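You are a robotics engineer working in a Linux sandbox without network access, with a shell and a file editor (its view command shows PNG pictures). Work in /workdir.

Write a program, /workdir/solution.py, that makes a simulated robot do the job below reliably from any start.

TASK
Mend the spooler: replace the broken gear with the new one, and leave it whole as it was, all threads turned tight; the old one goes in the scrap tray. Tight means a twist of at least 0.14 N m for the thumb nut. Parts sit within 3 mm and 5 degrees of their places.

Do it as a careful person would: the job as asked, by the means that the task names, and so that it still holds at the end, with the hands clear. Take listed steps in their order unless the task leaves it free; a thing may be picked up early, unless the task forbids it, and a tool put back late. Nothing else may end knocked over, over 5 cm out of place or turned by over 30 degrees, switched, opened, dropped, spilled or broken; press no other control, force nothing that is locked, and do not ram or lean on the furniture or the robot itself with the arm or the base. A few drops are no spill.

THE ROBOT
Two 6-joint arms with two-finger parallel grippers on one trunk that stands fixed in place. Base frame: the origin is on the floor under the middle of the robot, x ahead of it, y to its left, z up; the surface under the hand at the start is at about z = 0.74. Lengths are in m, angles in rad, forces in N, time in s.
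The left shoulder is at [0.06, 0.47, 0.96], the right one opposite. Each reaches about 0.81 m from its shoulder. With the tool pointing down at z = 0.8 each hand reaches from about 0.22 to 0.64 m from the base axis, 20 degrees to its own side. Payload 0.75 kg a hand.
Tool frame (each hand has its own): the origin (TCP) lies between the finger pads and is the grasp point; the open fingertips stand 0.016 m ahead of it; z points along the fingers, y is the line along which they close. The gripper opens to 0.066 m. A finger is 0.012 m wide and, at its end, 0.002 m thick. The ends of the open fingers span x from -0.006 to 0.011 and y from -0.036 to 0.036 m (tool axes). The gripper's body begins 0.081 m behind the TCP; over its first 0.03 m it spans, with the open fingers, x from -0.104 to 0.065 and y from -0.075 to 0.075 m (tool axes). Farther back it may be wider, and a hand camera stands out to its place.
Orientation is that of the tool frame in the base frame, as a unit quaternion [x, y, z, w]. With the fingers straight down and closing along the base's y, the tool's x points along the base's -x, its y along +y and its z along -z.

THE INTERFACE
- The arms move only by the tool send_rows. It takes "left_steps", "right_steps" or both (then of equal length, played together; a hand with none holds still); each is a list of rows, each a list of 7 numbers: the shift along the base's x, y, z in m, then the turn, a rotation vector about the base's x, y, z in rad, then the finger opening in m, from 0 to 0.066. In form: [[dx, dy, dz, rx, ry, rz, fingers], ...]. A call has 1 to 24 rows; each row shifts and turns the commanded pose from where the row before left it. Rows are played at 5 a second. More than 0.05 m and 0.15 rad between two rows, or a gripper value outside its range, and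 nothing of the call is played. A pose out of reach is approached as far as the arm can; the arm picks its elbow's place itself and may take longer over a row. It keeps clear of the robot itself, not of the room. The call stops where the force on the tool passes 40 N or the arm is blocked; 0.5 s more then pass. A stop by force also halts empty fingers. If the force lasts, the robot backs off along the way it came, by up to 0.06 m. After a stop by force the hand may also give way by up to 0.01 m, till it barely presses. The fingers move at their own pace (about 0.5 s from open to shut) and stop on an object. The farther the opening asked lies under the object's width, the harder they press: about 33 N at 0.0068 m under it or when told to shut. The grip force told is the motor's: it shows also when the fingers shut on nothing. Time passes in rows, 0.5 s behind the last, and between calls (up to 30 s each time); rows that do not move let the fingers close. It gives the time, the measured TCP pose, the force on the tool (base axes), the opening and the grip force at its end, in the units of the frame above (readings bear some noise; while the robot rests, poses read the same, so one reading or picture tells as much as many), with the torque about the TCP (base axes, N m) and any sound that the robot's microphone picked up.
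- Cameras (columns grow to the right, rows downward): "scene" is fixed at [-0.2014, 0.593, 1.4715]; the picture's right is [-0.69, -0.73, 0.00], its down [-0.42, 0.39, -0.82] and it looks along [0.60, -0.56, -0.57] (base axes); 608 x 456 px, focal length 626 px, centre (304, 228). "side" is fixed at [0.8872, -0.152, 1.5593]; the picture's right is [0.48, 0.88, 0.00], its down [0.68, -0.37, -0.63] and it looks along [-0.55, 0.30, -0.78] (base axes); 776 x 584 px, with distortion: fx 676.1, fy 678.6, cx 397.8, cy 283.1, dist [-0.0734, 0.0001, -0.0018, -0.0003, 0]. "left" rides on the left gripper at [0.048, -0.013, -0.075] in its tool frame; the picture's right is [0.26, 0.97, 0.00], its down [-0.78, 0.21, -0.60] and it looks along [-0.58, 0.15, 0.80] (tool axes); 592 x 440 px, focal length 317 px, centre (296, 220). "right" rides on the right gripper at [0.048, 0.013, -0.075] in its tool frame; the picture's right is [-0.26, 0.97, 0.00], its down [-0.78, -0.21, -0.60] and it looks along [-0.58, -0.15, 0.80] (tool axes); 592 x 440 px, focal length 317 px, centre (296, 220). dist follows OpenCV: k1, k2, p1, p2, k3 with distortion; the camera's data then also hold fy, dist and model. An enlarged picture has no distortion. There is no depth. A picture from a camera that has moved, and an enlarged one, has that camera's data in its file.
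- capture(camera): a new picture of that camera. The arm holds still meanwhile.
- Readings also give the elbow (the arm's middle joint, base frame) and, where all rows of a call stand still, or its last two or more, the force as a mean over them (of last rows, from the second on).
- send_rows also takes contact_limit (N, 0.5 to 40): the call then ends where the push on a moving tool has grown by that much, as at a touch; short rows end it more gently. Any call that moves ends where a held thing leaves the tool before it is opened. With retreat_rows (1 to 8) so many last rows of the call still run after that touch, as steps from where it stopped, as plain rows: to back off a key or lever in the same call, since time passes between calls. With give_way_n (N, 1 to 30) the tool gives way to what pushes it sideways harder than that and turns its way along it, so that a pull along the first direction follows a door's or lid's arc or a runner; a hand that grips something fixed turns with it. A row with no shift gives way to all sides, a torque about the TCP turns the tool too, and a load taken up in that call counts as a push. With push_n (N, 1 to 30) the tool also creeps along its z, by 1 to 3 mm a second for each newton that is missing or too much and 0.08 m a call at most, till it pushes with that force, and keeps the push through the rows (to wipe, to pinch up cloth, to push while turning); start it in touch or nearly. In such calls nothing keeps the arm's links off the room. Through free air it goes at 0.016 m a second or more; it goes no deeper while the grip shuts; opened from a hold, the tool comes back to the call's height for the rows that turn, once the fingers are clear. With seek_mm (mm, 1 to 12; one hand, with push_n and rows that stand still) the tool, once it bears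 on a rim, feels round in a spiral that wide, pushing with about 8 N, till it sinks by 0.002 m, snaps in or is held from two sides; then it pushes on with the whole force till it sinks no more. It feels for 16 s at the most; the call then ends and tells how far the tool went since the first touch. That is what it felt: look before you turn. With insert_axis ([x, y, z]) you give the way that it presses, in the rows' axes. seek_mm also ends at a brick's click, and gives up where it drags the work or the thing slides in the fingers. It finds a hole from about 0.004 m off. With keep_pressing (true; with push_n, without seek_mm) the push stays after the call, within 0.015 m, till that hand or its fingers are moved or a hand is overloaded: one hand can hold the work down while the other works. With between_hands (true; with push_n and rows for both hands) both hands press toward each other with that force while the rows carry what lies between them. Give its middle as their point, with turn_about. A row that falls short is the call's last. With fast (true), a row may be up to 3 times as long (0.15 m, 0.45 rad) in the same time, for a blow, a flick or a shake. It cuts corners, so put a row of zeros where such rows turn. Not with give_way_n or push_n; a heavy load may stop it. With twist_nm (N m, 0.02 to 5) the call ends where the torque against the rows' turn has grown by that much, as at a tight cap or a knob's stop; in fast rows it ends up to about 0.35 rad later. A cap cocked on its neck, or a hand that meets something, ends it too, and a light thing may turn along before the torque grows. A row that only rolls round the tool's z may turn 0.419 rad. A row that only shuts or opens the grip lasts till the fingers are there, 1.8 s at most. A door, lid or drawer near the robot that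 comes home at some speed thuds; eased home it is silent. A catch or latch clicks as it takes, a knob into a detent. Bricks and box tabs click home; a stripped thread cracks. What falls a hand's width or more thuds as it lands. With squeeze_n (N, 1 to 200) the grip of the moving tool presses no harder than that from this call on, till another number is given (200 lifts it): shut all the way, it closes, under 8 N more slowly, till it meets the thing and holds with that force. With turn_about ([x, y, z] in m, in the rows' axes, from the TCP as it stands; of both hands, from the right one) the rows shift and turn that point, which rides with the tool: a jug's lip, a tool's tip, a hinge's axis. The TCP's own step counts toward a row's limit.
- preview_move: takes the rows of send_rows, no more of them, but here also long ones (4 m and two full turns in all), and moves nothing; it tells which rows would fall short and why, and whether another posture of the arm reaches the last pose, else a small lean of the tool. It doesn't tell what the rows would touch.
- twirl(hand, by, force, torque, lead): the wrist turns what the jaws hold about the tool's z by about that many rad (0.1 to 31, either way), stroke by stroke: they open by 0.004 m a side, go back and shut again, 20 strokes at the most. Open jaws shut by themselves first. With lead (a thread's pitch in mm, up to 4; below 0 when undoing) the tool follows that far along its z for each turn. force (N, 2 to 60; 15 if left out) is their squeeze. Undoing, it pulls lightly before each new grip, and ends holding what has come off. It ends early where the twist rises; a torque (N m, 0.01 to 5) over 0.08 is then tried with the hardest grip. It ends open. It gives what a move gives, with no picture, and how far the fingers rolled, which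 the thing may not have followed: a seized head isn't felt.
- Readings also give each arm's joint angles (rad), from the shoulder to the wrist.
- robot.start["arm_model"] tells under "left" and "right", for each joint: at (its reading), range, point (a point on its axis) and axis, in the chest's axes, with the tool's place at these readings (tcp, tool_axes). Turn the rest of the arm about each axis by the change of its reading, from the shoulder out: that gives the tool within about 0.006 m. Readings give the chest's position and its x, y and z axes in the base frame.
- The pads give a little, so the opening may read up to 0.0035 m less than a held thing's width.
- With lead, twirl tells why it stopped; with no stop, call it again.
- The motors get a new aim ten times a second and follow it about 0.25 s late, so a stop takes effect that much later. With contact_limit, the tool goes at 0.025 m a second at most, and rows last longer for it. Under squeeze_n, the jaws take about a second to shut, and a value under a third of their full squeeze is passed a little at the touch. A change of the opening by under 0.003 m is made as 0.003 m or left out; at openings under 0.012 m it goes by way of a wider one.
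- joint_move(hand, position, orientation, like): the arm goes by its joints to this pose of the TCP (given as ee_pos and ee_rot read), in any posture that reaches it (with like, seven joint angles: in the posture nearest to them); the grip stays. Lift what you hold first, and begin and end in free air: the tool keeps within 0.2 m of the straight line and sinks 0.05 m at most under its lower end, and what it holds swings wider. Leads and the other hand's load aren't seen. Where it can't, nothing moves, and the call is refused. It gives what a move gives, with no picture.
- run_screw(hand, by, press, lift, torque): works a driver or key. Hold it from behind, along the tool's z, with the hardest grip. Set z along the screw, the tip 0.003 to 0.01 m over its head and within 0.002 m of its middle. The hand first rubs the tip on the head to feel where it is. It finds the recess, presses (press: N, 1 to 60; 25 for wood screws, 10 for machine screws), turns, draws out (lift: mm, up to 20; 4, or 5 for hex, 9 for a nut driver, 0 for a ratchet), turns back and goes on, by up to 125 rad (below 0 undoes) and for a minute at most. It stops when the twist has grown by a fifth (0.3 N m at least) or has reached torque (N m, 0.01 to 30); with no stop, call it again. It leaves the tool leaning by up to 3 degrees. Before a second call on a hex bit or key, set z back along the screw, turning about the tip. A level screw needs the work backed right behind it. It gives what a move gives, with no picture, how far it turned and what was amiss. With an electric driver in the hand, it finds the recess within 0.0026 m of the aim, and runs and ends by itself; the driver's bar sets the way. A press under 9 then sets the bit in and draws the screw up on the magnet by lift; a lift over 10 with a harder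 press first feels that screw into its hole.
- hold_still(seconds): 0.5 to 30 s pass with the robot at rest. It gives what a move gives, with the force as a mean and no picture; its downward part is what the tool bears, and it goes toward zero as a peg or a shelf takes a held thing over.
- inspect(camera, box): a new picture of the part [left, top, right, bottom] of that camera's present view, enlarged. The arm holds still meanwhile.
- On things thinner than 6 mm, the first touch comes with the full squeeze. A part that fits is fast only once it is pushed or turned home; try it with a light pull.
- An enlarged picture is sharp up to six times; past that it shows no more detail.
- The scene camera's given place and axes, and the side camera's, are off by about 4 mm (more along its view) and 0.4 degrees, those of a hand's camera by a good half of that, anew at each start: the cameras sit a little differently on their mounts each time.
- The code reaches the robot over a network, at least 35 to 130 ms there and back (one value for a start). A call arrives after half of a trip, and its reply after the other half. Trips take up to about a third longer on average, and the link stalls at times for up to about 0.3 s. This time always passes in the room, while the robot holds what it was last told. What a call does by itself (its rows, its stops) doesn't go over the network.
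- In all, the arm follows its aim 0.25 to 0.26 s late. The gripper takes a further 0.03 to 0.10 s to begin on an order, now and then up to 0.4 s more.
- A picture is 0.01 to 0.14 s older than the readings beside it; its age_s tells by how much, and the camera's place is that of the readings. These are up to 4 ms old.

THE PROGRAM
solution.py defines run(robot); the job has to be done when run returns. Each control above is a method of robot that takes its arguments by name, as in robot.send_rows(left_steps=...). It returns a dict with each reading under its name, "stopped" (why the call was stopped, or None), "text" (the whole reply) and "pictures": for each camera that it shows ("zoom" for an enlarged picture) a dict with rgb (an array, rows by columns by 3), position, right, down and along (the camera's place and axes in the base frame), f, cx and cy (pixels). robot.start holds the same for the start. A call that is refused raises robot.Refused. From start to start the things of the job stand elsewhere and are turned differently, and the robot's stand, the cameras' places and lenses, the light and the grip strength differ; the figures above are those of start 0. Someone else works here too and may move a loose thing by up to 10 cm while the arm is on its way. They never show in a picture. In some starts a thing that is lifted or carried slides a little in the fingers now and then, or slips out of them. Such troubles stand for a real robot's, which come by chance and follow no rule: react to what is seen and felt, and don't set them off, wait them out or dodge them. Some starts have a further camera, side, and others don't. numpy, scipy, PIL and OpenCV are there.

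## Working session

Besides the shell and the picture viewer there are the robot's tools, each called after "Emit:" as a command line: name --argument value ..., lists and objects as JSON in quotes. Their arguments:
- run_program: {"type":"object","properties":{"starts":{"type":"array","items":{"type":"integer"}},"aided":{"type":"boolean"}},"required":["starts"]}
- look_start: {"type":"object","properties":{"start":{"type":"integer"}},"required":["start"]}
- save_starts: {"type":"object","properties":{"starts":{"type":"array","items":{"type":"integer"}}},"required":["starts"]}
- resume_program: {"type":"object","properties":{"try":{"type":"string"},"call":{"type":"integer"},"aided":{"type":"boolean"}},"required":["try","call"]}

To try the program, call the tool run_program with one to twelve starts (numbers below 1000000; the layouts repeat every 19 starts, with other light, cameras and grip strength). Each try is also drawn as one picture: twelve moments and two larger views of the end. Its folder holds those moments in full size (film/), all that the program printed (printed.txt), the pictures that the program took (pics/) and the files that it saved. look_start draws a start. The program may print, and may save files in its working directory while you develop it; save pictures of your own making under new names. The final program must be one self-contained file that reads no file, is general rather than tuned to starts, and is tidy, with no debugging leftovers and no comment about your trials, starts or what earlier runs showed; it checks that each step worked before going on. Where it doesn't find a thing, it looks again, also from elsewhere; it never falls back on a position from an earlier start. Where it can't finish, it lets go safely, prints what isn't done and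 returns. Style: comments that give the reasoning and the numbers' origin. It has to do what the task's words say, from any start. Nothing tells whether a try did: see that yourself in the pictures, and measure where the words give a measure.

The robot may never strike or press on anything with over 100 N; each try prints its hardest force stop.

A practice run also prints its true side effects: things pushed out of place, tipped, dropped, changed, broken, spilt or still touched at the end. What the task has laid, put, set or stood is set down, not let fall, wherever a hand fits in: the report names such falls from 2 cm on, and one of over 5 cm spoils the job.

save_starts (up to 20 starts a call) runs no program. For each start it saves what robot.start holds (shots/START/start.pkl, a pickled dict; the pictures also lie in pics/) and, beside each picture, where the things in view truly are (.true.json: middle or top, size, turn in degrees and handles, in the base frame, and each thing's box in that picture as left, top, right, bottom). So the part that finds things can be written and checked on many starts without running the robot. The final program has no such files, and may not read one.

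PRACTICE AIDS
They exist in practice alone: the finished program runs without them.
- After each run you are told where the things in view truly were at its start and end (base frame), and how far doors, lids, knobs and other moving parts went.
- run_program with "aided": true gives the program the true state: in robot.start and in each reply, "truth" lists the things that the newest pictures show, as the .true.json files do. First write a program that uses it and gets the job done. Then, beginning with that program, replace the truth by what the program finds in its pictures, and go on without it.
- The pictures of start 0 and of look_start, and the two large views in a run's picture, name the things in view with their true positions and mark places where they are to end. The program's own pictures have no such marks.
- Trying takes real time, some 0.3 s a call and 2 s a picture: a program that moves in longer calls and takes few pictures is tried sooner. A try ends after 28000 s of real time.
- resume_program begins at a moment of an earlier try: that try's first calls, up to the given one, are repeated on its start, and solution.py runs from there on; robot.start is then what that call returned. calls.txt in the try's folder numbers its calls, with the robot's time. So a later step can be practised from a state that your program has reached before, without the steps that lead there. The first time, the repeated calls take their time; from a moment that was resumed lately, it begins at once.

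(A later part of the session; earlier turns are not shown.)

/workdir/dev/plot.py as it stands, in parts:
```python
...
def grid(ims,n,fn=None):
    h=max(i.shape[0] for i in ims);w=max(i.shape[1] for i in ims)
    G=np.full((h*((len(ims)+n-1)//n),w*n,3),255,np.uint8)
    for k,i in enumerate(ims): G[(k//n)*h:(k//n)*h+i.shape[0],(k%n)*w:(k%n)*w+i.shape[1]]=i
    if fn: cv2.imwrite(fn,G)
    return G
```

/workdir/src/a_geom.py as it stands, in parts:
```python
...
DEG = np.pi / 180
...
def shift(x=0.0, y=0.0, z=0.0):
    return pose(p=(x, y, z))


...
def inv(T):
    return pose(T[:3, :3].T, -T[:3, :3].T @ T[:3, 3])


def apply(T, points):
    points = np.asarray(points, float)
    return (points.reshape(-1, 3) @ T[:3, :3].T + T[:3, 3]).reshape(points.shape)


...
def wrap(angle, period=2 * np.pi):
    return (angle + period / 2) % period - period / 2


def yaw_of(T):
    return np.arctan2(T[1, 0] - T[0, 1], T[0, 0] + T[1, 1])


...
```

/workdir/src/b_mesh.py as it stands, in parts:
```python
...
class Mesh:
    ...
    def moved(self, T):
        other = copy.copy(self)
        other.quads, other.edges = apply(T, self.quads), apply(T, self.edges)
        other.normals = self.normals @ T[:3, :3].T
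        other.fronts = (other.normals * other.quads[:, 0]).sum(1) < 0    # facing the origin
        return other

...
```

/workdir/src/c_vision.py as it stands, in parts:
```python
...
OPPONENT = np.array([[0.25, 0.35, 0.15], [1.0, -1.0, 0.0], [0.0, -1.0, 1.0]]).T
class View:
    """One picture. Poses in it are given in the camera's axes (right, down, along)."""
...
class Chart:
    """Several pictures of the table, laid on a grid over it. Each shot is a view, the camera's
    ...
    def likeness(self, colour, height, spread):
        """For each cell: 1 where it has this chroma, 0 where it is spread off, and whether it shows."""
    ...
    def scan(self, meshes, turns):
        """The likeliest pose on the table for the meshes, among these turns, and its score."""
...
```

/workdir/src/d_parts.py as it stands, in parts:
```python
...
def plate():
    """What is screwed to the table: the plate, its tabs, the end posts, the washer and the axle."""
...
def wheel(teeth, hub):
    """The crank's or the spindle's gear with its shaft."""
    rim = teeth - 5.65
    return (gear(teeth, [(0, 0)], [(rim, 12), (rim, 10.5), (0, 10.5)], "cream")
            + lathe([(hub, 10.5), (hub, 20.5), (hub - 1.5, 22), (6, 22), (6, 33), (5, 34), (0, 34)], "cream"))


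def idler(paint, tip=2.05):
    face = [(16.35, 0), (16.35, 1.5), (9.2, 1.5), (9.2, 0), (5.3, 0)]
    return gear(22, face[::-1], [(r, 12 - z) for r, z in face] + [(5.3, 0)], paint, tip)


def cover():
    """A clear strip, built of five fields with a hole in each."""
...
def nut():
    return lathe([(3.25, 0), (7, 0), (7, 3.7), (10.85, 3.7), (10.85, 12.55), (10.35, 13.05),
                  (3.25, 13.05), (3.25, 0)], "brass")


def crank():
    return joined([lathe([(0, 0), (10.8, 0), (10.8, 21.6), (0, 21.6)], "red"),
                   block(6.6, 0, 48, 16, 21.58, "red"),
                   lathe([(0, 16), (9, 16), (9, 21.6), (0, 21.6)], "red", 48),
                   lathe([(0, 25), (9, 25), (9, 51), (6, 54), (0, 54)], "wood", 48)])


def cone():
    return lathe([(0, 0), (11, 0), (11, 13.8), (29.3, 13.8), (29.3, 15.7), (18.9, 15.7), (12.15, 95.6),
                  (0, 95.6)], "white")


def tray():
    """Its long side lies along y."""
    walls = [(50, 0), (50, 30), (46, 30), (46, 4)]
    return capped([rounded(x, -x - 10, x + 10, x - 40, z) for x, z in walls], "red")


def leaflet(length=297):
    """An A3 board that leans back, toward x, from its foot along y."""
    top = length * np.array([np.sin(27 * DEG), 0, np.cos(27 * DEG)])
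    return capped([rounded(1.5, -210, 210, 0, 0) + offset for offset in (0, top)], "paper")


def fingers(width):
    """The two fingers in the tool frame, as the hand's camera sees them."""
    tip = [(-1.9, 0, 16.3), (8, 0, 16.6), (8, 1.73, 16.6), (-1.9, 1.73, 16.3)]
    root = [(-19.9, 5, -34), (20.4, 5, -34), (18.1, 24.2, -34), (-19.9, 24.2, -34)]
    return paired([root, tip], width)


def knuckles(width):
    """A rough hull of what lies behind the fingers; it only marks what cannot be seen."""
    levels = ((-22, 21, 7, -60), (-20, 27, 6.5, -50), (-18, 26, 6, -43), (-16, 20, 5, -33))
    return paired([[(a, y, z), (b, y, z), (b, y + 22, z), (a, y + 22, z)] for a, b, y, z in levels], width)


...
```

```bash
cd /workdir && cat src/f_bench.py dev/lib2.py dev/dv.py dev/build.sh dev/py
```

```text
# ---------------------------------------------------------------- what is known of the bench

# How far a thing may be from its noted pose: along and about x, y, z (mm, degrees).
HINGED = (0.15, 0.15, 0.15, 0.3, 0.3, 2)     # the two gears that stay
SEATED = (0.3, 0.3, 0.4, 0.6, 0.6, 3)        # a bore has about 0.3 mm of play
LYING = (4, 4, 0.3, 0.4, 0.4, 6)
FREE = (4, 4, 4, 4, 4, 6)
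HELD = (2, 0.5, 2, 1, 4, 3)                  # in the tool's axes: the pads fix y, and little else


def doubt_from(slack, axes):
    return doubt_of(np.multiply(slack[:3], MM), np.multiply(slack[3:], DEG), axes)


class Thing:
    """T is its pose in the bench frame, or None while it is lost or held."""

    def __init__(self, name, mesh, seat=None, slack=SEATED, **traits):
        self.name, self.mesh, self.seat, self.T, self.slack = name, mesh, seat, seat, slack
        self.middle = (mesh.low + mesh.high) / 2
        self.radius = norm(mesh.high - mesh.low) / 2
        self.grip = None    # its pose in the tool frame while it is held
        self.__dict__.update(traits)


class Bench:
    """The spooler's pose B, the things round it, and the hands' errors. A Kalman filter holds
    B and, for each hand, six joint offsets and a small rest that fades as the hand moves on."""

    REST = np.repeat([0.6 * MM, 0.2 * DEG], 3) ** 2

    def __init__(self, robot):
        self.robot = robot
        self.hands = [Hand(robot, "left"), Hand(robot, "right")]
        self.B = shift(z=0.74)
        self.P = np.zeros((30, 30))
        self.P[:6, :6] = np.diag(np.array([0.02, 0.02, 0.004, 0.1 * DEG, 0.1 * DEG, 2 * DEG]) ** 2)
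        for hand, slot in zip(self.hands, (6, 18)):
            hand.joint_slots, hand.rest_slots = slice(slot, slot + 6), slice(slot + 6, slot + 12)
            hand.looked_from = hand.tool
            # The task tells of 2 to 6 degrees at the fingertips, but only some millimetres.
            J = hand.chain.forward(hand.q)[1][:3]
            self.P[hand.joint_slots, hand.joint_slots] = np.linalg.inv(
                np.diag((np.array([1, 1, 1.5, 3, 3, 3]) * DEG) ** -2) + J.T @ J / (5 * MM) ** 2)
            self.P[hand.rest_slots, hand.rest_slots] = np.diag(self.REST)

        stubs = np.where(np.isin(np.arange(22), [20, 21, 0, 1, 9, 10, 11, 12, 13]), -1.3, 2.05)
        axle = shift(z=16 * MM)
        self.plate = Thing("spooler", plate(), np.eye(4))
        self.wheels = [Thing("crank gear", wheel(36, 10), shift(y=CRANK_Y * MM) @ axle, HINGED),
                       Thing("spindle gear", wheel(16, 8), shift(y=SPINDLE_Y * MM) @ axle, HINGED)]
        self.old = Thing("broken gear", idler("grey", stubs), axle)
        self.new = Thing("new gear", idler("orange"), axle, LYING)
        self.cover = Thing("cover", cover(), shift(z=30 * MM))
        self.nut = Thing("thumb nut", nut(), shift(z=36 * MM))
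        self.crank = Thing("crank", crank(), shift(0, CRANK_Y * MM, 38 * MM))
        self.cone = Thing("cone", cone(), shift(0, SPINDLE_Y * MM, 38 * MM))
        self.tray = Thing("scrap tray", tray(), None, LYING)
        self.new.T = None
        self.things = [*self.wheels, self.old, self.new, self.cover, self.nut, self.crank, self.cone, self.tray]

    def place(self, thing):
        """A thing's pose in the base frame."""
        return self.B @ thing.T

    @staticmethod
    def own_fingers(hand):
        return [(fingers(hand.width) + knuckles(hand.width)).moved(inv(hand.mount))]

    @staticmethod
    def find_mount(hand):
        """Each camera sits a few mm off its told place; its own fingers show by how much."""
        view, T = hand.picture(), inv(hand.mount)
        guess = Guess(fingers(hand.width), inv(hand.told_mount), doubt_of(3 * MM, 0.3 * DEG), start=T)
        fit([view], [guess], [knuckles(hand.width).moved(T)], -T[:3, 2], (16, 8, 4, 2, 2))
        hand.mount = inv(guess.T)
        return guess.support > 0.5

    def expectation(self, hand):
        """How the filter's state nudges the spooler's pose in this hand's camera."""
        moved, rest = gap(hand.tool, hand.looked_from), hand.rest_slots
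        keep = np.exp(-norm(moved[:3]) / 0.1 - norm(moved[3:]) / 0.8)
        hand.looked_from, hand.local = hand.tool, hand.local * keep
        self.P[rest] *= keep
        self.P[:, rest] *= keep
        self.P[rest, rest] += np.diag(self.REST) * (1 - 0.9 * keep ** 2)
        H = np.zeros((6, 30))
        H[:, :6] = np.kron(np.eye(2), hand.camera[:3, :3].T)
        H[:, rest] = -H[:, :6] @ lever(self.B[:3, 3] - hand.tool[:3, 3])
        H[:, hand.joint_slots] = H[:, rest] @ hand.chain.forward(hand.q + hand.zero)[1]
        return H

    def learn(self, H, guess):
        S = H @ self.P @ H.T
        gain = self.P @ H.T @ np.linalg.inv(S)
        step = gain @ gap(guess.T, guess.prior)
        self.P -= gain @ (S - guess.covariance) @ gain.T
        self.B = nudged(self.B, step[:6])
        for hand in self.hands:
            hand.zero = hand.zero + step[hand.joint_slots]
            hand.local = hand.local + step[hand.rest_slots]

    def look(self, hand, focus=None, reach=0):
        """Take a picture, and an enlarged one of the thing in focus; fit all that should show."""
        views = [hand.picture()]
        H = self.expectation(hand)
        T0, around = inv(hand.camera) @ self.B, self.own_fingers(hand)
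        guesses = {self.plate: Guess(self.plate.mesh, T0, np.linalg.inv(H @ self.P @ H.T))}
        for thing in self.things:
            if thing is hand.held:
                T = inv(hand.mount)
                guesses[thing] = Guess(thing.mesh, T @ thing.grip, doubt_from(HELD, T[:3, :3]))
            elif thing.T is not None:
                guesses[thing] = Guess(thing.mesh, T0 @ thing.T, doubt_from(thing.slack, T0[:3, :3]), True)
        if focus is not None and focus.radius < 0.035:
            middle = apply(guesses[focus].T, focus.middle)
            half = np.array([1.35, 1]) * (focus.radius + 4 * MM) / middle[2] * views[0].f
            centre = np.clip(views[0].project(middle), half, views[0].size - half)
            views.append(hand.picture([int(v) for v in (*(centre - half), *(centre + half))]))
        fit(views, list(guesses.values()), around, T0[:3, 2], (10, 6, 4, 2, 2) if reach else (6, 3, 2))
        self.learn(H, guesses[self.plate])
        T0 = guesses[self.plate].T
        for thing, guess in guesses.items():
            if guess.support > 0.25 and guess.count > 20 and thing is not self.plate:
                if thing is hand.held:
                    thing.grip = hand.mount @ guess.T
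                elif thing.slack in (LYING, FREE):
                    thing.T = inv(T0) @ guess.T
        return views, guesses
import pickle,time,glob
np.set_printoptions(precision=2,suppress=True,linewidth=220)
U=np.array([1e3,1e3,1e3,57.3,57.3,57.3])
class Dev:
    def __init__(s,robot): s.r=robot;s.n=0;s.pics=[];s.start=robot.start;s.Refused=robot.Refused;s.truth={t['name']:t for t in robot.start.get('truth',[])}
    def __getattr__(s,k):
        f=getattr(s.r,k)
        def g(**kw):
            s.n+=1;r=f(**kw)
            if k in('capture','inspect'): s.pics.append(r['pictures'])
            s.truth.update({t['name']:t for t in r.get('truth',[])})
            if "out of reach" in r.get("text",""): print("   [%d] short:"%s.n,re.search("out of reach.*",r["text"])[0][:150])
            if r.get('stopped'): print('   [%d] stopped:'%s.n,r['stopped'][:90])
            return r
        return g
def drawfit(view,guesses,gamma=0.8,text=''):
    im=np.ascontiguousarray(np.uint8(255*(view.rgb[...,::-1]/255.)**gamma))
    for g in guesses:
        for o in g.outlines:
            if o.view is not view: continue
            _,px,_=o.placed(g.T)
            w=o.misses(g.T,1.5*view.blur)[1] if hasattr(o,'found') else np.ones(len(px))
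            for p,v in list(zip(px,w))[::2]:
                cv2.circle(im,tuple(np.int32(p*16)),12,(0,255,0) if v>0.4 else (255,0,255),-1,cv2.LINE_AA,4)
    cv2.putText(im,text,(5,im.shape[0]-8),0,.55,(0,255,255),2)
    return im
def look(b,h,tag,focus=None,**kw):
    st=pickle.dumps(state(b));b.robot.pics=[];V,G=b.look(h,focus,**kw);n=b.robot.n
    if not isinstance(b.robot.r,Fake): pickle.dump((st,b.robot.pics,h.side,focus and focus.name,kw,tag),open('look%04d.pkl'%n,'wb'))
    p=G[b.plate]
    print('[%d] look'%n,tag,'plate %.2f/%d'%(p.support,p.count),gap(p.T,p.prior)*U,'|',' '.join('%s %.2f/%d'%(t.name.split()[0],g.support,g.count) for t,g in G.items() if g.shown>20 and t is not b.plate))
    if focus is not None:
        g=G[focus];R=np.kron(np.eye(2),(h.mount if h.held is focus else inv(p.T))[:3,:3])
        print('      focus',focus.name,R@gap(g.T,g.prior if h.held is focus else p.T@inv(p.prior)@g.prior)*U,'sd',np.sqrt(np.diag(R@g.covariance@R.T))*U)
    for k,v in enumerate(V): cv2.imwrite('f%04d_%d.jpg'%(n,k),drawfit(v,G.values(),text=f'{n} {tag}'))
    return V,G
def tr(b,*names):
    for n in names:
        t=b.robot.truth.get(n);print('   truth',n,t and {k:v for k,v in t.items() if k in('centre','yaw','tilt')})
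def up(T,z): return shift(0,0,z)@T
def settle(h,T,tag,point=(0,0,0),**kw):
    n=h.robot.n;ok=h.settle(T,point,**kw);print('settle',tag,ok,h.robot.n-n,h.miss(T,point)*U)
def state(b):
    H=[{a:(v.__dict__ if a=='chain' else v.name if a=='held' and v else v) for a,v in h.__dict__.items() if a!='robot'} for h in b.hands]
    return (b.robot.n,b.B,b.P,H,[(t.T,t.grip,t.slack) for t in b.things])
def mark(b,name):
    pickle.dump(state(b),open(f'mark_{name}.pkl','wb'));print('MARK',name,'call',b.robot.n)
def blank(robot):
    st=pickle.load(open('/workdir/shots/8/start.pkl','rb'));robot.start,keep=st,robot.start;b=Bench(robot);robot.start=keep;return b
def restore(robot,path):
    b=blank(robot);robot.n,b.B,b.P,H,TT=pickle.loads(path) if isinstance(path,bytes) else pickle.load(open(path,'rb'))
    for t,v in zip(b.things,TT): t.T,t.grip,t.slack=v
    for h,d in zip(b.hands,H):
        for a,v in d.items():
            if a=='chain': h.chain.__dict__.update(v)
            elif a=='held' and v: h.held=[t for t in b.things if t.name==v][0]
            else: setattr(h,a,v)
    return b
def restore_old(robot,path):
    b=blank(robot);robot.n,d,H=pickle.load(open(path,'rb'));b.B=d['B'];b.P=d['P']
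    for h in b.hands:
        for a,v in H[h.side].items():
            if a=='chain': h.chain.__dict__.update(v)
            elif a!='robot': setattr(h,a,v)
    return b

def put_on(b,h,t,goal,end=1*MM,verbose=True,tries=12):
    """goal(): tool pose with the thing at its seat"""
    n0=b.robot.n
    for attempt in range(tries):
        pt=t.grip[:3,3];G=goal();stalls=0;bias=h.bias.copy()
        while stalls<2:
            z0=-h.miss(G,pt)[2]
            if stalls==0: keep=bias;bias=h.bias.copy()
            h.sink(up(G,-.002),pt,2*MM);m=-h.miss(G,pt)
            if verbose: print('    ',m*U,'F',h.force)
            if m[2]<end: print('  IN after',attempt+1,'pecks',b.robot.n-n0,'calls');return True
            stalls=stalls+1 if z0-m[2]<.6*MM else 0
        print('  blocked',m*U,h.force);h.bias=keep
        h.go(up(G,m[2]+.004),pressing=True)
        if attempt%3==2: look(b,h,'again',t)
        h.settle(up(goal(),m[2]+.003),t.grip[:3,3],tries=2,height=2*MM)
    return False
def pick(b,h,t,grasp,opening,tag):
    """grasp(): tool pose in base frame"""
    G=grasp();h.go(up(G,.12-(G[2,3]-.74)+.02),width=.066);h.go(up(G,.045),rest=1);look(b,h,tag+' far',t,reach=1)
    G=grasp();h.go(up(G,.018),width=opening);settle(h,up(G,.018),tag+' near',across=1*MM);look(b,h,tag+' near',t)
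    G=grasp();h.go(G,pace=.006);settle(h,G,tag,across=1*MM,height=.8*MM)
    h.grip(0);print('grip',h.width,h.miss(G,(0,0,0))*U,h.force)
    t.grip=inv(h.tool)@b.place(t);t.grip[1,3]=0;t.T=None;h.held=t
    h.go(up(h.tool,.03),pace=.006);look(b,h,tag+' lifted',t);print('   in hand',t.grip[:3,3]*1e3,rotvec(t.grip[:3,:3]@DOWN[:3,:3])/DEG)
def inhand(t): print('   in hand',t.grip[:3,3]*1e3,rotvec(t.grip[:3,:3]@DOWN[:3,:3])/DEG)
class Fake:
    Refused=Exception
    def __init__(s,pics): s.p=list(pics);s.start={}
    def capture(s,**k): return dict(pictures=s.p.pop(0))
    inspect=capture
def replay(path):
    st,pics,side,focus,kw,tag=pickle.load(open(path,'rb'));r=Dev(Fake(pics));b=restore(r,st);h=b.hands[side=='right']
    t=focus and [t for t in b.things if t.name==focus][0]
    return b,h,t,kw,tag
import sys,glob,pickle,time
sys.path.insert(0,'/workdir/dev')
for f in sorted(glob.glob('/workdir/src/*.py')):
    exec(compile(open(f).read(),f,'exec'))
from plot import panel,grid
np.set_printoptions(precision=2,suppress=True,linewidth=200)
U=np.array([1e3,1e3,1e3,57.3,57.3,57.3])
def drawfit(view,guesses,scale=1,gamma=0.8,text=''):
    im=np.uint8(255*(view.rgb[...,::-1]/255.)**gamma)
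    if scale!=1: im=cv2.resize(im,None,fx=scale,fy=scale,interpolation=cv2.INTER_CUBIC)
    im=np.ascontiguousarray(im)
    for g in guesses:
        for o in g.outlines:
            if o.view is not view: continue
            _,px,_=o.placed(g.T)
            w=o.misses(g.T,1.5*view.blur)[1] if hasattr(o,'found') else np.ones(len(px))
            for p,v in zip(px,w):
                cv2.circle(im,tuple(np.int32(((p+.5)*scale-.5)*16)),13,(0,255,0) if v>0.4 else (255,0,255),-1,cv2.LINE_AA,4)
    cv2.putText(im,text,(5,im.shape[0]-8),0,.55,(0,255,255),2)
    return im
def ld(pat): return pickle.load(open(sorted(glob.glob('/workdir/'+pat))[-1],'rb'))
import json,os
def loadview(path,enl=None):
    j=json.load(open(path+'.json'));j['rgb']=np.ascontiguousarray(cv2.imread(path+'.png')[...,::-1])
    return View(j,j['f']/317. if enl is None and 'zoom' in path else 1.0)
#!/bin/bash
# usage: build.sh files...  -> solution.py
cd /workdir; cat "$@" > solution.py; python3 -c "import ast;ast.parse(open('solution.py').read())"
#!/bin/bash
PYTHONPATH=$PYTHONPATH:/workdir/dev exec python3 "$@"
```

```bash
cd /workdir && for f in 11 12 13 14 15 16; do echo "--- exp$f"; cat dev/exp$f.py; done; cat dev/plot.py dev/sh.py; ls runs | tail -30; ls runs/034_start8; cat solution.py | tail -30
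```

```text
--- exp11
def run(robot):
    robot=Dev(robot);b=restore(robot,'/workdir/runs/020_start8/mark_gear.pkl');h=b.hands[0];t=b.new
    h.told_mount[:3,3]=[.0477,-.01245,-.07443];h.pictures=8
    goal=lambda:b.B@shift(z=.016)@spin(z=round((-90*DEG-(yaw_of(inv(t.grip)@DOWN)))/PITCH)*PITCH)@inv(t.grip)
    h.go(up(goal(),.030));look(b,h,'hover',t);h.go(up(goal(),.020),pace=.004)
    put_on(b,h,t,goal,verbose=False)
    h.grip(.05);h.held=None;t.T=t.seat;t.slack=SEATED;h.go(up(h.tool,.03),pace=.005);h.go(up(h.tool,.06));tr(b,'new gear')
    t=b.cover
    grasp=lambda:b.place(t)@facing([0,.014,.0165],-90*DEG)
    pick(b,h,t,grasp,.050,'cover');tr(b,'gear cover')
    goal=lambda:b.B@t.seat@inv(t.grip)
    h.go(up(h.tool,.05));h.go(up(goal(),.05));h.go(up(goal(),.028));look(b,h,'over',t);print('   in hand',t.grip[:3,3]*1e3,rotvec(t.grip[:3,:3]@DOWN[:3,:3])/DEG);tr(b,'gear cover')
    settle(h,up(goal(),.024),'over',t.grip[:3,3]);look(b,h,'over',t);print('   in hand',t.grip[:3,3]*1e3,rotvec(t.grip[:3,:3]@DOWN[:3,:3])/DEG);tr(b,'gear cover')
    mark(b,'cover')
    put_on(b,h,t,goal,tries=6);look(b,h,'seated',t);tr(b,'gear cover')
--- exp12
def inhand(t): print('   in hand',t.grip[:3,3]*1e3,rotvec(t.grip[:3,:3]@DOWN[:3,:3])/DEG)
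def run(robot):
    robot=Dev(robot);b=restore(robot,'/workdir/runs/029_start8/mark_cover.pkl');h=b.hands[0];t=b.cover
    t.grip[1,3]=0
    goal=lambda:b.B@t.seat@inv(t.grip)
    look(b,h,'over',t);inhand(t);settle(h,up(goal(),.020),'over',t.grip[:3,3]);look(b,h,'over',t);inhand(t)
    put_on(b,h,t,goal,tries=6);look(b,h,'seated',t);inhand(t)
    h.grip(.046);h.held=None;t.T=t.seat;t.slack=FREE;h.go(up(h.tool,.03),pace=.005);look(b,h,'let go',t);print(t.T[:3,3]*1e3,rotvec(t.T[:3,:3])/DEG);tr(b,'gear cover');t.slack=SEATED;t.T=t.seat
    h.go(up(h.tool,.05));t=b.nut
    grasp=lambda:facing(apply(b.place(t),[0,0,.019]),-60*DEG)
    pick(b,h,t,grasp,.036,'nut')
    def goal(hd=60*DEG):
        R=facing([0,0,0],hd)@t.grip
        return b.B@t.seat@spin(z=yaw_of(R))@inv(t.grip)
    h.go(up(h.tool,.05));h.go(up(goal(),.05));h.go(up(goal(),.022));look(b,h,'over',t);inhand(t);print(h.q)
    settle(h,up(goal(),.014),'over',t.grip[:3,3]);look(b,h,'over',t);inhand(t)
    mark(b,'nut')
    pt=t.grip[:3,3]
    for k in range(7):
        h.sink(goal(),pt,2*MM);print('    ',-h.miss(goal(),pt)*U,'F',h.force)
    look(b,h,'on',t);inhand(t);tr(b,'thumb nut')
--- exp13
def run(robot):
    robot=Dev(robot);b=restore(robot,'/workdir/runs/030_start8/mark_nut.pkl');h=b.hands[0];t=b.nut
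    t.grip=shift(z=.0187)@pose(t.grip[:3,:3]);t.grip[:3,:3]=swing(t.grip[:3,2],-UP)@t.grip[:3,:3]
    def goal(hd=60*DEG):
        R=facing([0,0,0],hd)@t.grip
        return b.B@t.seat@spin(z=yaw_of(R))@inv(t.grip)
    pt=t.grip[:3,3]
    def st(tag,r=None): print('%-6s'%tag,(apply(inv(b.B)@h.tool,pt)-[0,0,.036])*1e3,'F',h.force,'tw %.3f'%h.twist,'w %.4f'%h.width,'q6 %.3f lag6 %.3f'%(h.q[5],(h.aimed()-h.q)[5]))
    for k in range(7):
        h.sink(goal(),pt,1.5*MM);st('sink')
        if h.force[2]>5: break
    for k in range(9):
        a=h.q[5]+2.6
        h.roll(a,twist_nm=.2);st('roll');
        if h.q[5]>-2.3: break
        if k==0:
            z=h.aim;h.go(up(h.tool,.003),pressing=True);st('pull');h.send([z]);st('back')
        h.grip(.03);h.roll(-5.2);h.held=None;t.T=shift(z=.006-k*.0008)@t.seat;t.slack=(.3,.3,2,.5,.5,5);
        G=b.B@shift(z=.055+.005-k*.0008)@facing([0,0,0],yaw_of(h.tool@DOWN));st('ret');settle(h,G,'ret',across=1*MM)
        look(b,h,'open',t);tr(b,'thumb nut')
        h.grip(0);st('grip')
    mark(b,'snug');h.picture();tr(b,'thumb nut')
    for k in range(8): h.roll(.05);st('more');h.picture();tr(b,'thumb nut')
--- exp14
def run(robot):
    robot=Dev(robot);print({k:v for k,v in robot.start.items() if k in('text','stopped')},list(robot.start))
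    b=restore(robot,'/workdir/runs/031_start8/mark_snug.pkl');h=b.hands[0];t=b.nut
    for k in range(8):
        r=h.send([h.aim@spin(z=.03)]*4);print('tw %.3f'%h.twist,h.q[5])
        if h.twist<-.25: break
    print(r['text'])
    h.grip(.036);h.held=None;t.T=t.seat;t.slack=SEATED;h.go(up(h.tool,.03),pace=.01);h.go(up(h.tool,.06));look(b,h,'nut done',t);tr(b,'thumb nut')
    t=b.crank
    h.go(facing(apply(b.place(t),[0,0,.15]),-30*DEG))
    h.go(facing(apply(b.place(t),[0,0,.12]),-90*DEG,18*DEG));look(b,h,'crank',t,reach=1);look(b,h,'crank',t,reach=1);print(t.T[:3,3]*1e3,rotvec(t.T[:3,:3])/DEG)
    g=lambda:b.place(t)@facing([0,0,.022],-90*DEG)
    for d in (.05,.022):
        h.go(g()@shift(z=-d),width=.045);settle(h,g()@shift(z=-d),'crank near',across=1*MM);look(b,h,'crank',t);print(t.T[:3,3]*1e3,rotvec(t.T[:3,:3])/DEG)
    G=g();h.go(G,pace=.006);settle(h,G,'crank',across=1*MM,height=.8*MM);h.grip(0);print(h.width)
    t.grip=inv(h.tool)@b.place(t);t.grip[1,3]=0;t.T=None;h.held=t;inhand(t)
    h.go(up(h.tool,.04),pace=.006);look(b,h,'lifted',t);inhand(t)
    goal=lambda:b.B@t.seat@inv(t.grip)
    h.go(up(h.tool,.05));h.go(up(goal(),.05));h.go(up(goal(),.024));look(b,h,'over',t);inhand(t)
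    settle(h,up(goal(),.017),'over',t.grip[:3,3],tries=3);look(b,h,'over',t);inhand(t)
    put_on(b,h,t,goal,tries=6);look(b,h,'seated',t);inhand(t)
    h.grip(.04);h.held=None;t.T=t.seat;t.slack=FREE;h.go(up(h.tool,.03),pace=.005);look(b,h,'let go',t);print(t.T[:3,3]*1e3,rotvec(t.T[:3,:3])/DEG);tr(b,'spooler crank');t.slack=SEATED;t.T=t.seat
    h.go(up(h.tool,.10));mark(b,'cranked')
    t=b.cone;hd=-60*DEG
    g=lambda:facing(apply(b.place(t),[0,0,.088]),hd)
    h.go(up(g(),.10))
    pick(b,h,t,g,.05,'cone')
    goal=lambda:b.B@t.seat@inv(t.grip)
    h.go(up(h.tool,.05));h.go(up(goal(),.04));h.go(up(goal(),.024));look(b,h,'over',t);inhand(t)
    settle(h,up(goal(),.017),'over',t.grip[:3,3],tries=3);look(b,h,'over',t);inhand(t)
    put_on(b,h,t,goal,tries=6);look(b,h,'seated',t);inhand(t)
    h.grip(.045);h.held=None;t.T=t.seat;t.slack=FREE;h.go(up(h.tool,.03),pace=.005);look(b,h,'let go',t);print(t.T[:3,3]*1e3,rotvec(t.T[:3,:3])/DEG);tr(b,'winding cone')
    h.go(up(h.tool,.06))
--- exp15
def trz(b,n): t=b.robot.truth[n];print('    truth',t['centre'],t['tilt'],t['yaw'],t['foot_top_z'])
def run(robot):
    robot=Dev(robot);b=restore(robot,pickle.load(open('/workdir/runs/032_start8/look0523.pkl','rb'))[0]);h=b.hands[0];t=b.crank
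    goal=lambda:b.B@t.seat@inv(t.grip);pt=t.grip[:3,3];h.picture();trz(b,'spooler crank')
    for k in range(8):
        r=h.send([up(h.aim,-.002)]*2);print(-h.miss(goal(),pt)*U,h.force,h.width,[k for k in r if 'sound' in k or 'hear' in k],r['text'][-120:].split('\n')[-1]);h.picture();trz(b,'spooler crank')
        if h.force[2]>28: break
    look(b,h,'pushed',t);inhand(t)
    h.go(up(h.tool,.0005),pressing=True);print(h.force)
    h.grip(.04);h.held=None;t.T=t.seat;t.slack=FREE;h.go(up(h.tool,.03),pace=.005);look(b,h,'let go',t);print(t.T[:3,3]*1e3,rotvec(t.T[:3,:3])/DEG);trz(b,'spooler crank')
    robot.hold_still(seconds=10);look(b,h,'let go',t);print(t.T[:3,3]*1e3,rotvec(t.T[:3,:3])/DEG);trz(b,'spooler crank')
--- exp16
def run(robot):
    robot=Dev(robot);b=Bench(robot);out=[]
    def park(h,sg): h.go(facing([.26,sg*.46,1.02],0))
    park(b.hands[1],-1)
    for h,sg in zip(b.hands,(1,-1)):
        for k,(x,y,z,ln) in enumerate(((.23,.24,1.06,0),(.30,.12,1.06,10),(.37,.22,1.08,20))):
            h.go(facing([x,sg*y,z],0,ln*DEG),rest=1)
            if k==0: print(b.find_mount(h))
            v=h.picture();out.append((h.side,v.__dict__|dict(tones=None),h.camera,h.mount,h.width,h.q))
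        park(h,sg)
    pickle.dump((out,robot.truth),open('survey.pkl','wb'))
import numpy as np,cv2
def panel(series,title='',W=500,H=320):
    im=np.full((H,W,3),255,np.uint8)
    xs=np.concatenate([s[0] for s in series]);ys=np.concatenate([s[1] for s in series])
    x0,x1,y0,y1=xs.min(),xs.max(),ys.min(),ys.max()
    if x1==x0:x1+=1
    if y1==y0:y1+=1
    cols=[(200,0,0),(0,0,220),(0,150,0),(150,0,150),(0,140,200),(0,0,0)]
    f=lambda x,y:(int(45+(x-x0)/(x1-x0)*(W-55)),int(H-25-(y-y0)/(y1-y0)*(H-45)))
    for t in np.linspace(0,1,5):
        x=x0+t*(x1-x0);y=y0+t*(y1-y0)
        cv2.line(im,f(x,y0),f(x,y1),(220,220,220));cv2.line(im,f(x0,y),f(x1,y),(220,220,220))
        cv2.putText(im,f'{x:.3g}',(f(x,y0)[0]-15,H-8),0,0.4,(0,0,0));cv2.putText(im,f'{y:.3g}',(2,f(x0,y)[1]+4),0,0.4,(0,0,0))
    for s,c in zip(series,cols*5):
        P=[f(x,y) for x,y in zip(s[0],s[1])]
        if len(s)<3:
            for p,q in zip(P,P[1:]): cv2.line(im,p,q,c,1,cv2.LINE_AA)
        for p in P: cv2.circle(im,p,2,c,-1)
    cv2.putText(im,title,(50,14),0,0.5,(0,0,0))
    return im
def grid(ims,n,fn=None):
    h=max(i.shape[0] for i in ims);w=max(i.shape[1] for i in ims)
    G=np.full((h*((len(ims)+n-1)//n),w*n,3),255,np.uint8)
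    for k,i in enumerate(ims): G[(k//n)*h:(k//n)*h+i.shape[0],(k%n)*w:(k%n)*w+i.shape[1]]=i
    if fn: cv2.imwrite(fn,G)
    return G
import sys,glob,cv2
from plot import grid
run=sorted(glob.glob('/workdir/runs/'+sys.argv[1]+'*'))[-1]
fs=sorted(glob.glob(run+'/f*.jpg'))
if len(sys.argv)>2:
    lo,hi=int(sys.argv[2]),int(sys.argv[3]);fs=[f for f in fs if lo<=int(f.split('/')[-1][1:5])<=hi]
fs=fs[:12]
grid([cv2.imread(f) for f in fs],3 if len(fs)<=9 else 4,'/tmp/v.png');print(len(fs))
017_start8
018_start8
019_start0
020_start8
021_start8
022_start8
023_start8
024_start8
025_start1
025_start3
026_start1
027_start1
028_start8
029_start8
030_start8
031_start8
032_start8
033_start8
034_start1
034_start12
034_start13
034_start15
034_start16
034_start17
034_start18
034_start3
034_start4
034_start5
034_start8
034_start9
calls.txt
film
film.png
pics
printed.txt
solution.py
survey.pkl
    return False
def pick(b,h,t,grasp,opening,tag):
    """grasp(): tool pose in base frame"""
    G=grasp();h.go(up(G,.12-(G[2,3]-.74)+.02),width=.066);h.go(up(G,.045),rest=1);look(b,h,tag+' far',t,reach=1)
    G=grasp();h.go(up(G,.018),width=opening);settle(h,up(G,.018),tag+' near',across=1*MM);look(b,h,tag+' near',t)
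    G=grasp();h.go(G,pace=.006);settle(h,G,tag,across=1*MM,height=.8*MM)
    h.grip(0);print('grip',h.width,h.miss(G,(0,0,0))*U,h.force)
    t.grip=inv(h.tool)@b.place(t);t.grip[1,3]=0;t.T=None;h.held=t
    h.go(up(h.tool,.03),pace=.006);look(b,h,tag+' lifted',t);print('   in hand',t.grip[:3,3]*1e3,rotvec(t.grip[:3,:3]@DOWN[:3,:3])/DEG)
def inhand(t): print('   in hand',t.grip[:3,3]*1e3,rotvec(t.grip[:3,:3]@DOWN[:3,:3])/DEG)
class Fake:
    Refused=Exception
    def __init__(s,pics): s.p=list(pics);s.start={}
    def capture(s,**k): return dict(pictures=s.p.pop(0))
    inspect=capture
def replay(path):
    st,pics,side,focus,kw,tag=pickle.load(open(path,'rb'));r=Dev(Fake(pics));b=restore(r,st);h=b.hands[side=='right']
    t=focus and [t for t in b.things if t.name==focus][0]
    return b,h,t,kw,tag
def run(robot):
    robot=Dev(robot);b=Bench(robot);out=[]
    def park(h,sg): h.go(facing([.26,sg*.46,1.02],0))
    park(b.hands[1],-1)
    for h,sg in zip(b.hands,(1,-1)):
        for k,(x,y,z,ln) in enumerate(((.23,.24,1.06,0),(.30,.12,1.06,10),(.37,.22,1.08,20))):
            h.go(facing([x,sg*y,z],0,ln*DEG),rest=1)
            if k==0: print(b.find_mount(h))
            v=h.picture();out.append((h.side,v.__dict__|dict(tones=None),h.camera,h.mount,h.width,h.q))
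        park(h,sg)
    pickle.dump((out,robot.truth),open('survey.pkl','wb'))
```

```bash
cd /workdir && cat > /tmp/s1.py <<'E'
from dv import *
ims=[]
for s in (1,12):
    out,truth=pickle.load(open(f'/workdir/runs/034_start{s}/survey.pkl','rb'))
    for o in out: ims.append(np.ascontiguousarray(o[1]['rgb'][...,::-1]))
    print(s,{k:(v.get('centre'),v.get('yaw')) for k,v in truth.items()})
print(truth['scrap tray'] if 'scrap tray' in truth else truth.keys())
G=grid(ims,3);cv2.imwrite('/tmp/v.png',G)
E
dev/py /tmp/s1.py
```

```text
1 {'crank gear': ([0.47, 0.122, 0.773], -90.0), 'spindle gear': ([0.47, 0.026, 0.773], -90.0), 'new gear': ([0.314, -0.072, 0.746], -19.0), 'gear cover': ([0.47, 0.082, 0.773], -90.0), 'thumb nut': ([0.47, 0.064, 0.782], -90.0), 'spooler crank': ([0.47, 0.145, 0.805], -90.0), 'winding cone': ([0.47, 0.026, 0.826], -90.0), 'broken gear': ([0.47, 0.064, 0.762], -82.0), 'scrap tray': ([0.338, 0.305, 0.755], -51.0), 'leaflet': ([0.64, 0.083, 0.873], -84.0)}
12 {'crank gear': ([0.37, -0.028, 0.773], -90.0), 'spindle gear': ([0.37, -0.124, 0.773], -90.0), 'new gear': ([0.22, -0.327, 0.746], 75.0), 'gear cover': ([0.37, -0.068, 0.773], -90.0), 'thumb nut': ([0.37, -0.086, 0.782], -90.0), 'spooler crank': ([0.37, -0.005, 0.805], -90.0), 'winding cone': ([0.37, -0.124, 0.826], -90.0), 'broken gear': ([0.37, -0.086, 0.762], -82.0), 'scrap tray': ([0.389, 0.226, 0.755], -74.0), 'leaflet': ([0.554, -0.12, 0.873], -92.0)}
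{'name': 'scrap tray', 'centre': [0.389, 0.226, 0.755], 'size': [0.12, 0.1, 0.03], 'yaw': -74.0, 'tilt': 0, 'foot_top_z': [0.74, 0.77]}
```

View /tmp/v.png

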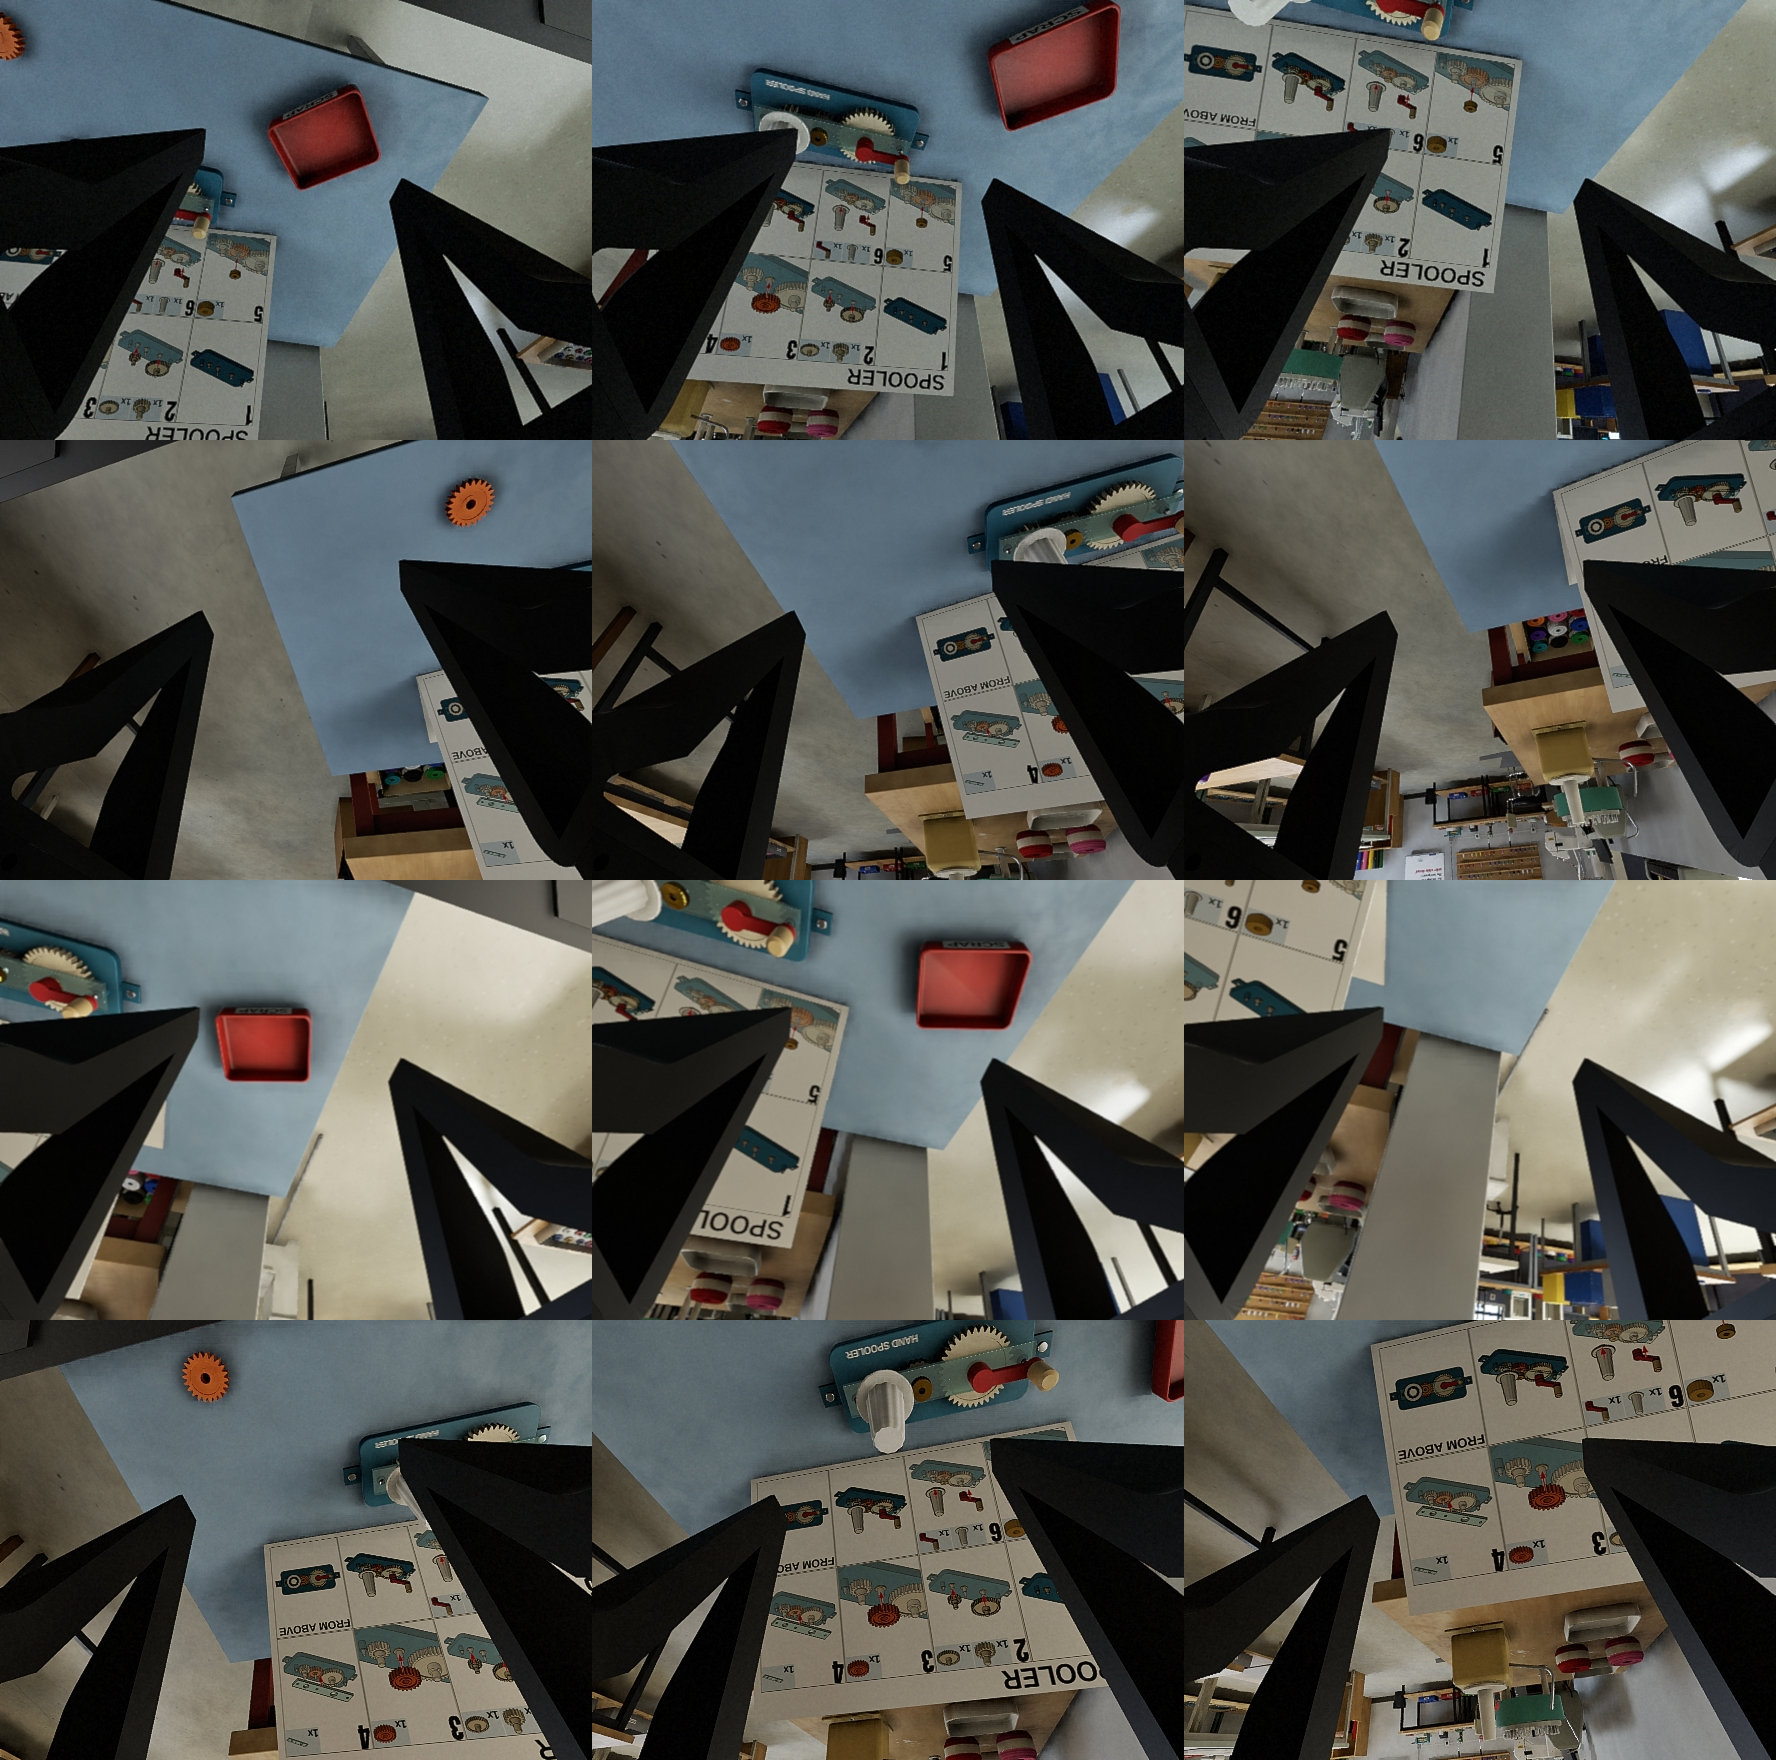

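```bash
cd /workdir && cat > /tmp/s2.py <<'E'
from dv import *
def load(s):
    out,truth=pickle.load(open(f'/workdir/runs/034_start{s}/survey.pkl','rb'))
    shots=[]
    for side,d,cam,mount,w,q in out:
        v=View.__new__(View);v.__dict__.update(d);v.tones=v.rgb.astype(np.float32)@OPPONENT.astype(np.float32)
        shots.append((v,cam,[(fingers(w)+knuckles(w)).moved(inv(mount))]))
    return shots,truth
axle=shift(z=.016)
asm=[plate(),wheel(36,10).moved(shift(y=.058)@axle),wheel(16,8).moved(shift(y=-.038)@axle),idler('grey').moved(axle),cover().moved(shift(z=.03)),nut().moved(shift(z=.036)),crank().moved(shift(0,.058,.038)),cone().moved(shift(0,-.038,.038))]
if __name__=='__main__':
  ims=[]
  for s in (1,3,4,5,8,9,12,13,15,16,17,18):
    shots,truth=load(s);t0=time.process_time()
    c=Chart(shots,.74)
    T,sc=c.scan(asm,np.arange(0,360,3)*DEG);t1=time.process_time()
    print(s,len(c.shots),'spooler',(T[:2,3]-truth['thumb nut']['centre'][:2])*1e3,'%.0f %.2f'%(yaw_of(T)/DEG,sc),end=' | ')
    L,sc=c.scan([leaflet(60)],np.arange(-45,45,2)*DEG)
    tl=truth['leaflet'];print('leaf',(apply(L,[.0965,0,0])[:2]-tl['centre'][:2])*1e3,'%.0f %.2f'%(yaw_of(L)/DEG-tl['yaw']-90,sc),end=' | ')
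    c=Chart([(v,cam,h+[m.moved(inv(cam)@T) for m in asm]+[leaflet().moved(inv(cam)@L)]) for v,cam,h in shots],.74)
    G,sc=c.scan([idler('orange')],[0]);tg=truth.get('new gear');print('gear',tg and (G[:2,3]-tg['centre'][:2])*1e3,'%.2f'%sc,end=' | ')
    Y,sc=c.scan([tray()],np.arange(0,180,5)*DEG);tg=truth['scrap tray'];print('tray',(Y[:2,3]-tg['centre'][:2])*1e3,'%.0f %.2f'%(wrap(yaw_of(Y)/DEG-tg['yaw']-90,180),sc),'t %.1f %.1f'%(t1-t0,time.process_time()-t1))
    ims.append(cv2.resize(np.uint8(np.clip(c.likeness(c.TABLE,0,.2)[0]*170+85,0,255))[::-1,::-1],None,fx=2,fy=2)[...,None].repeat(3,2))
  grid(ims,3,'/tmp/v.png')
E
dev/py /tmp/s2.py
```

```text
1 6 spooler [-10.   4.] 0 0.26 | leaf [ 224.49 -464.68] -7 0.54 | gear [-18.   8.] 0.76 | tray [-14.  15.] -89 0.62 t 1.3 1.0
3 6 spooler [-4. 14.] 3 0.18 | Traceback (most recent call last):
  File "/tmp/s2.py", line 19, in <module>
    tl=truth['leaflet'];print('leaf',(apply(L,[.0965,0,0])[:2]-tl['centre'][:2])*1e3,'%.0f %.2f'%(yaw_of(L)/DEG-tl['yaw']-90,sc),end=' | ')
       ~~~~~^^^^^^^^^^^
KeyError: 'leaflet'
```

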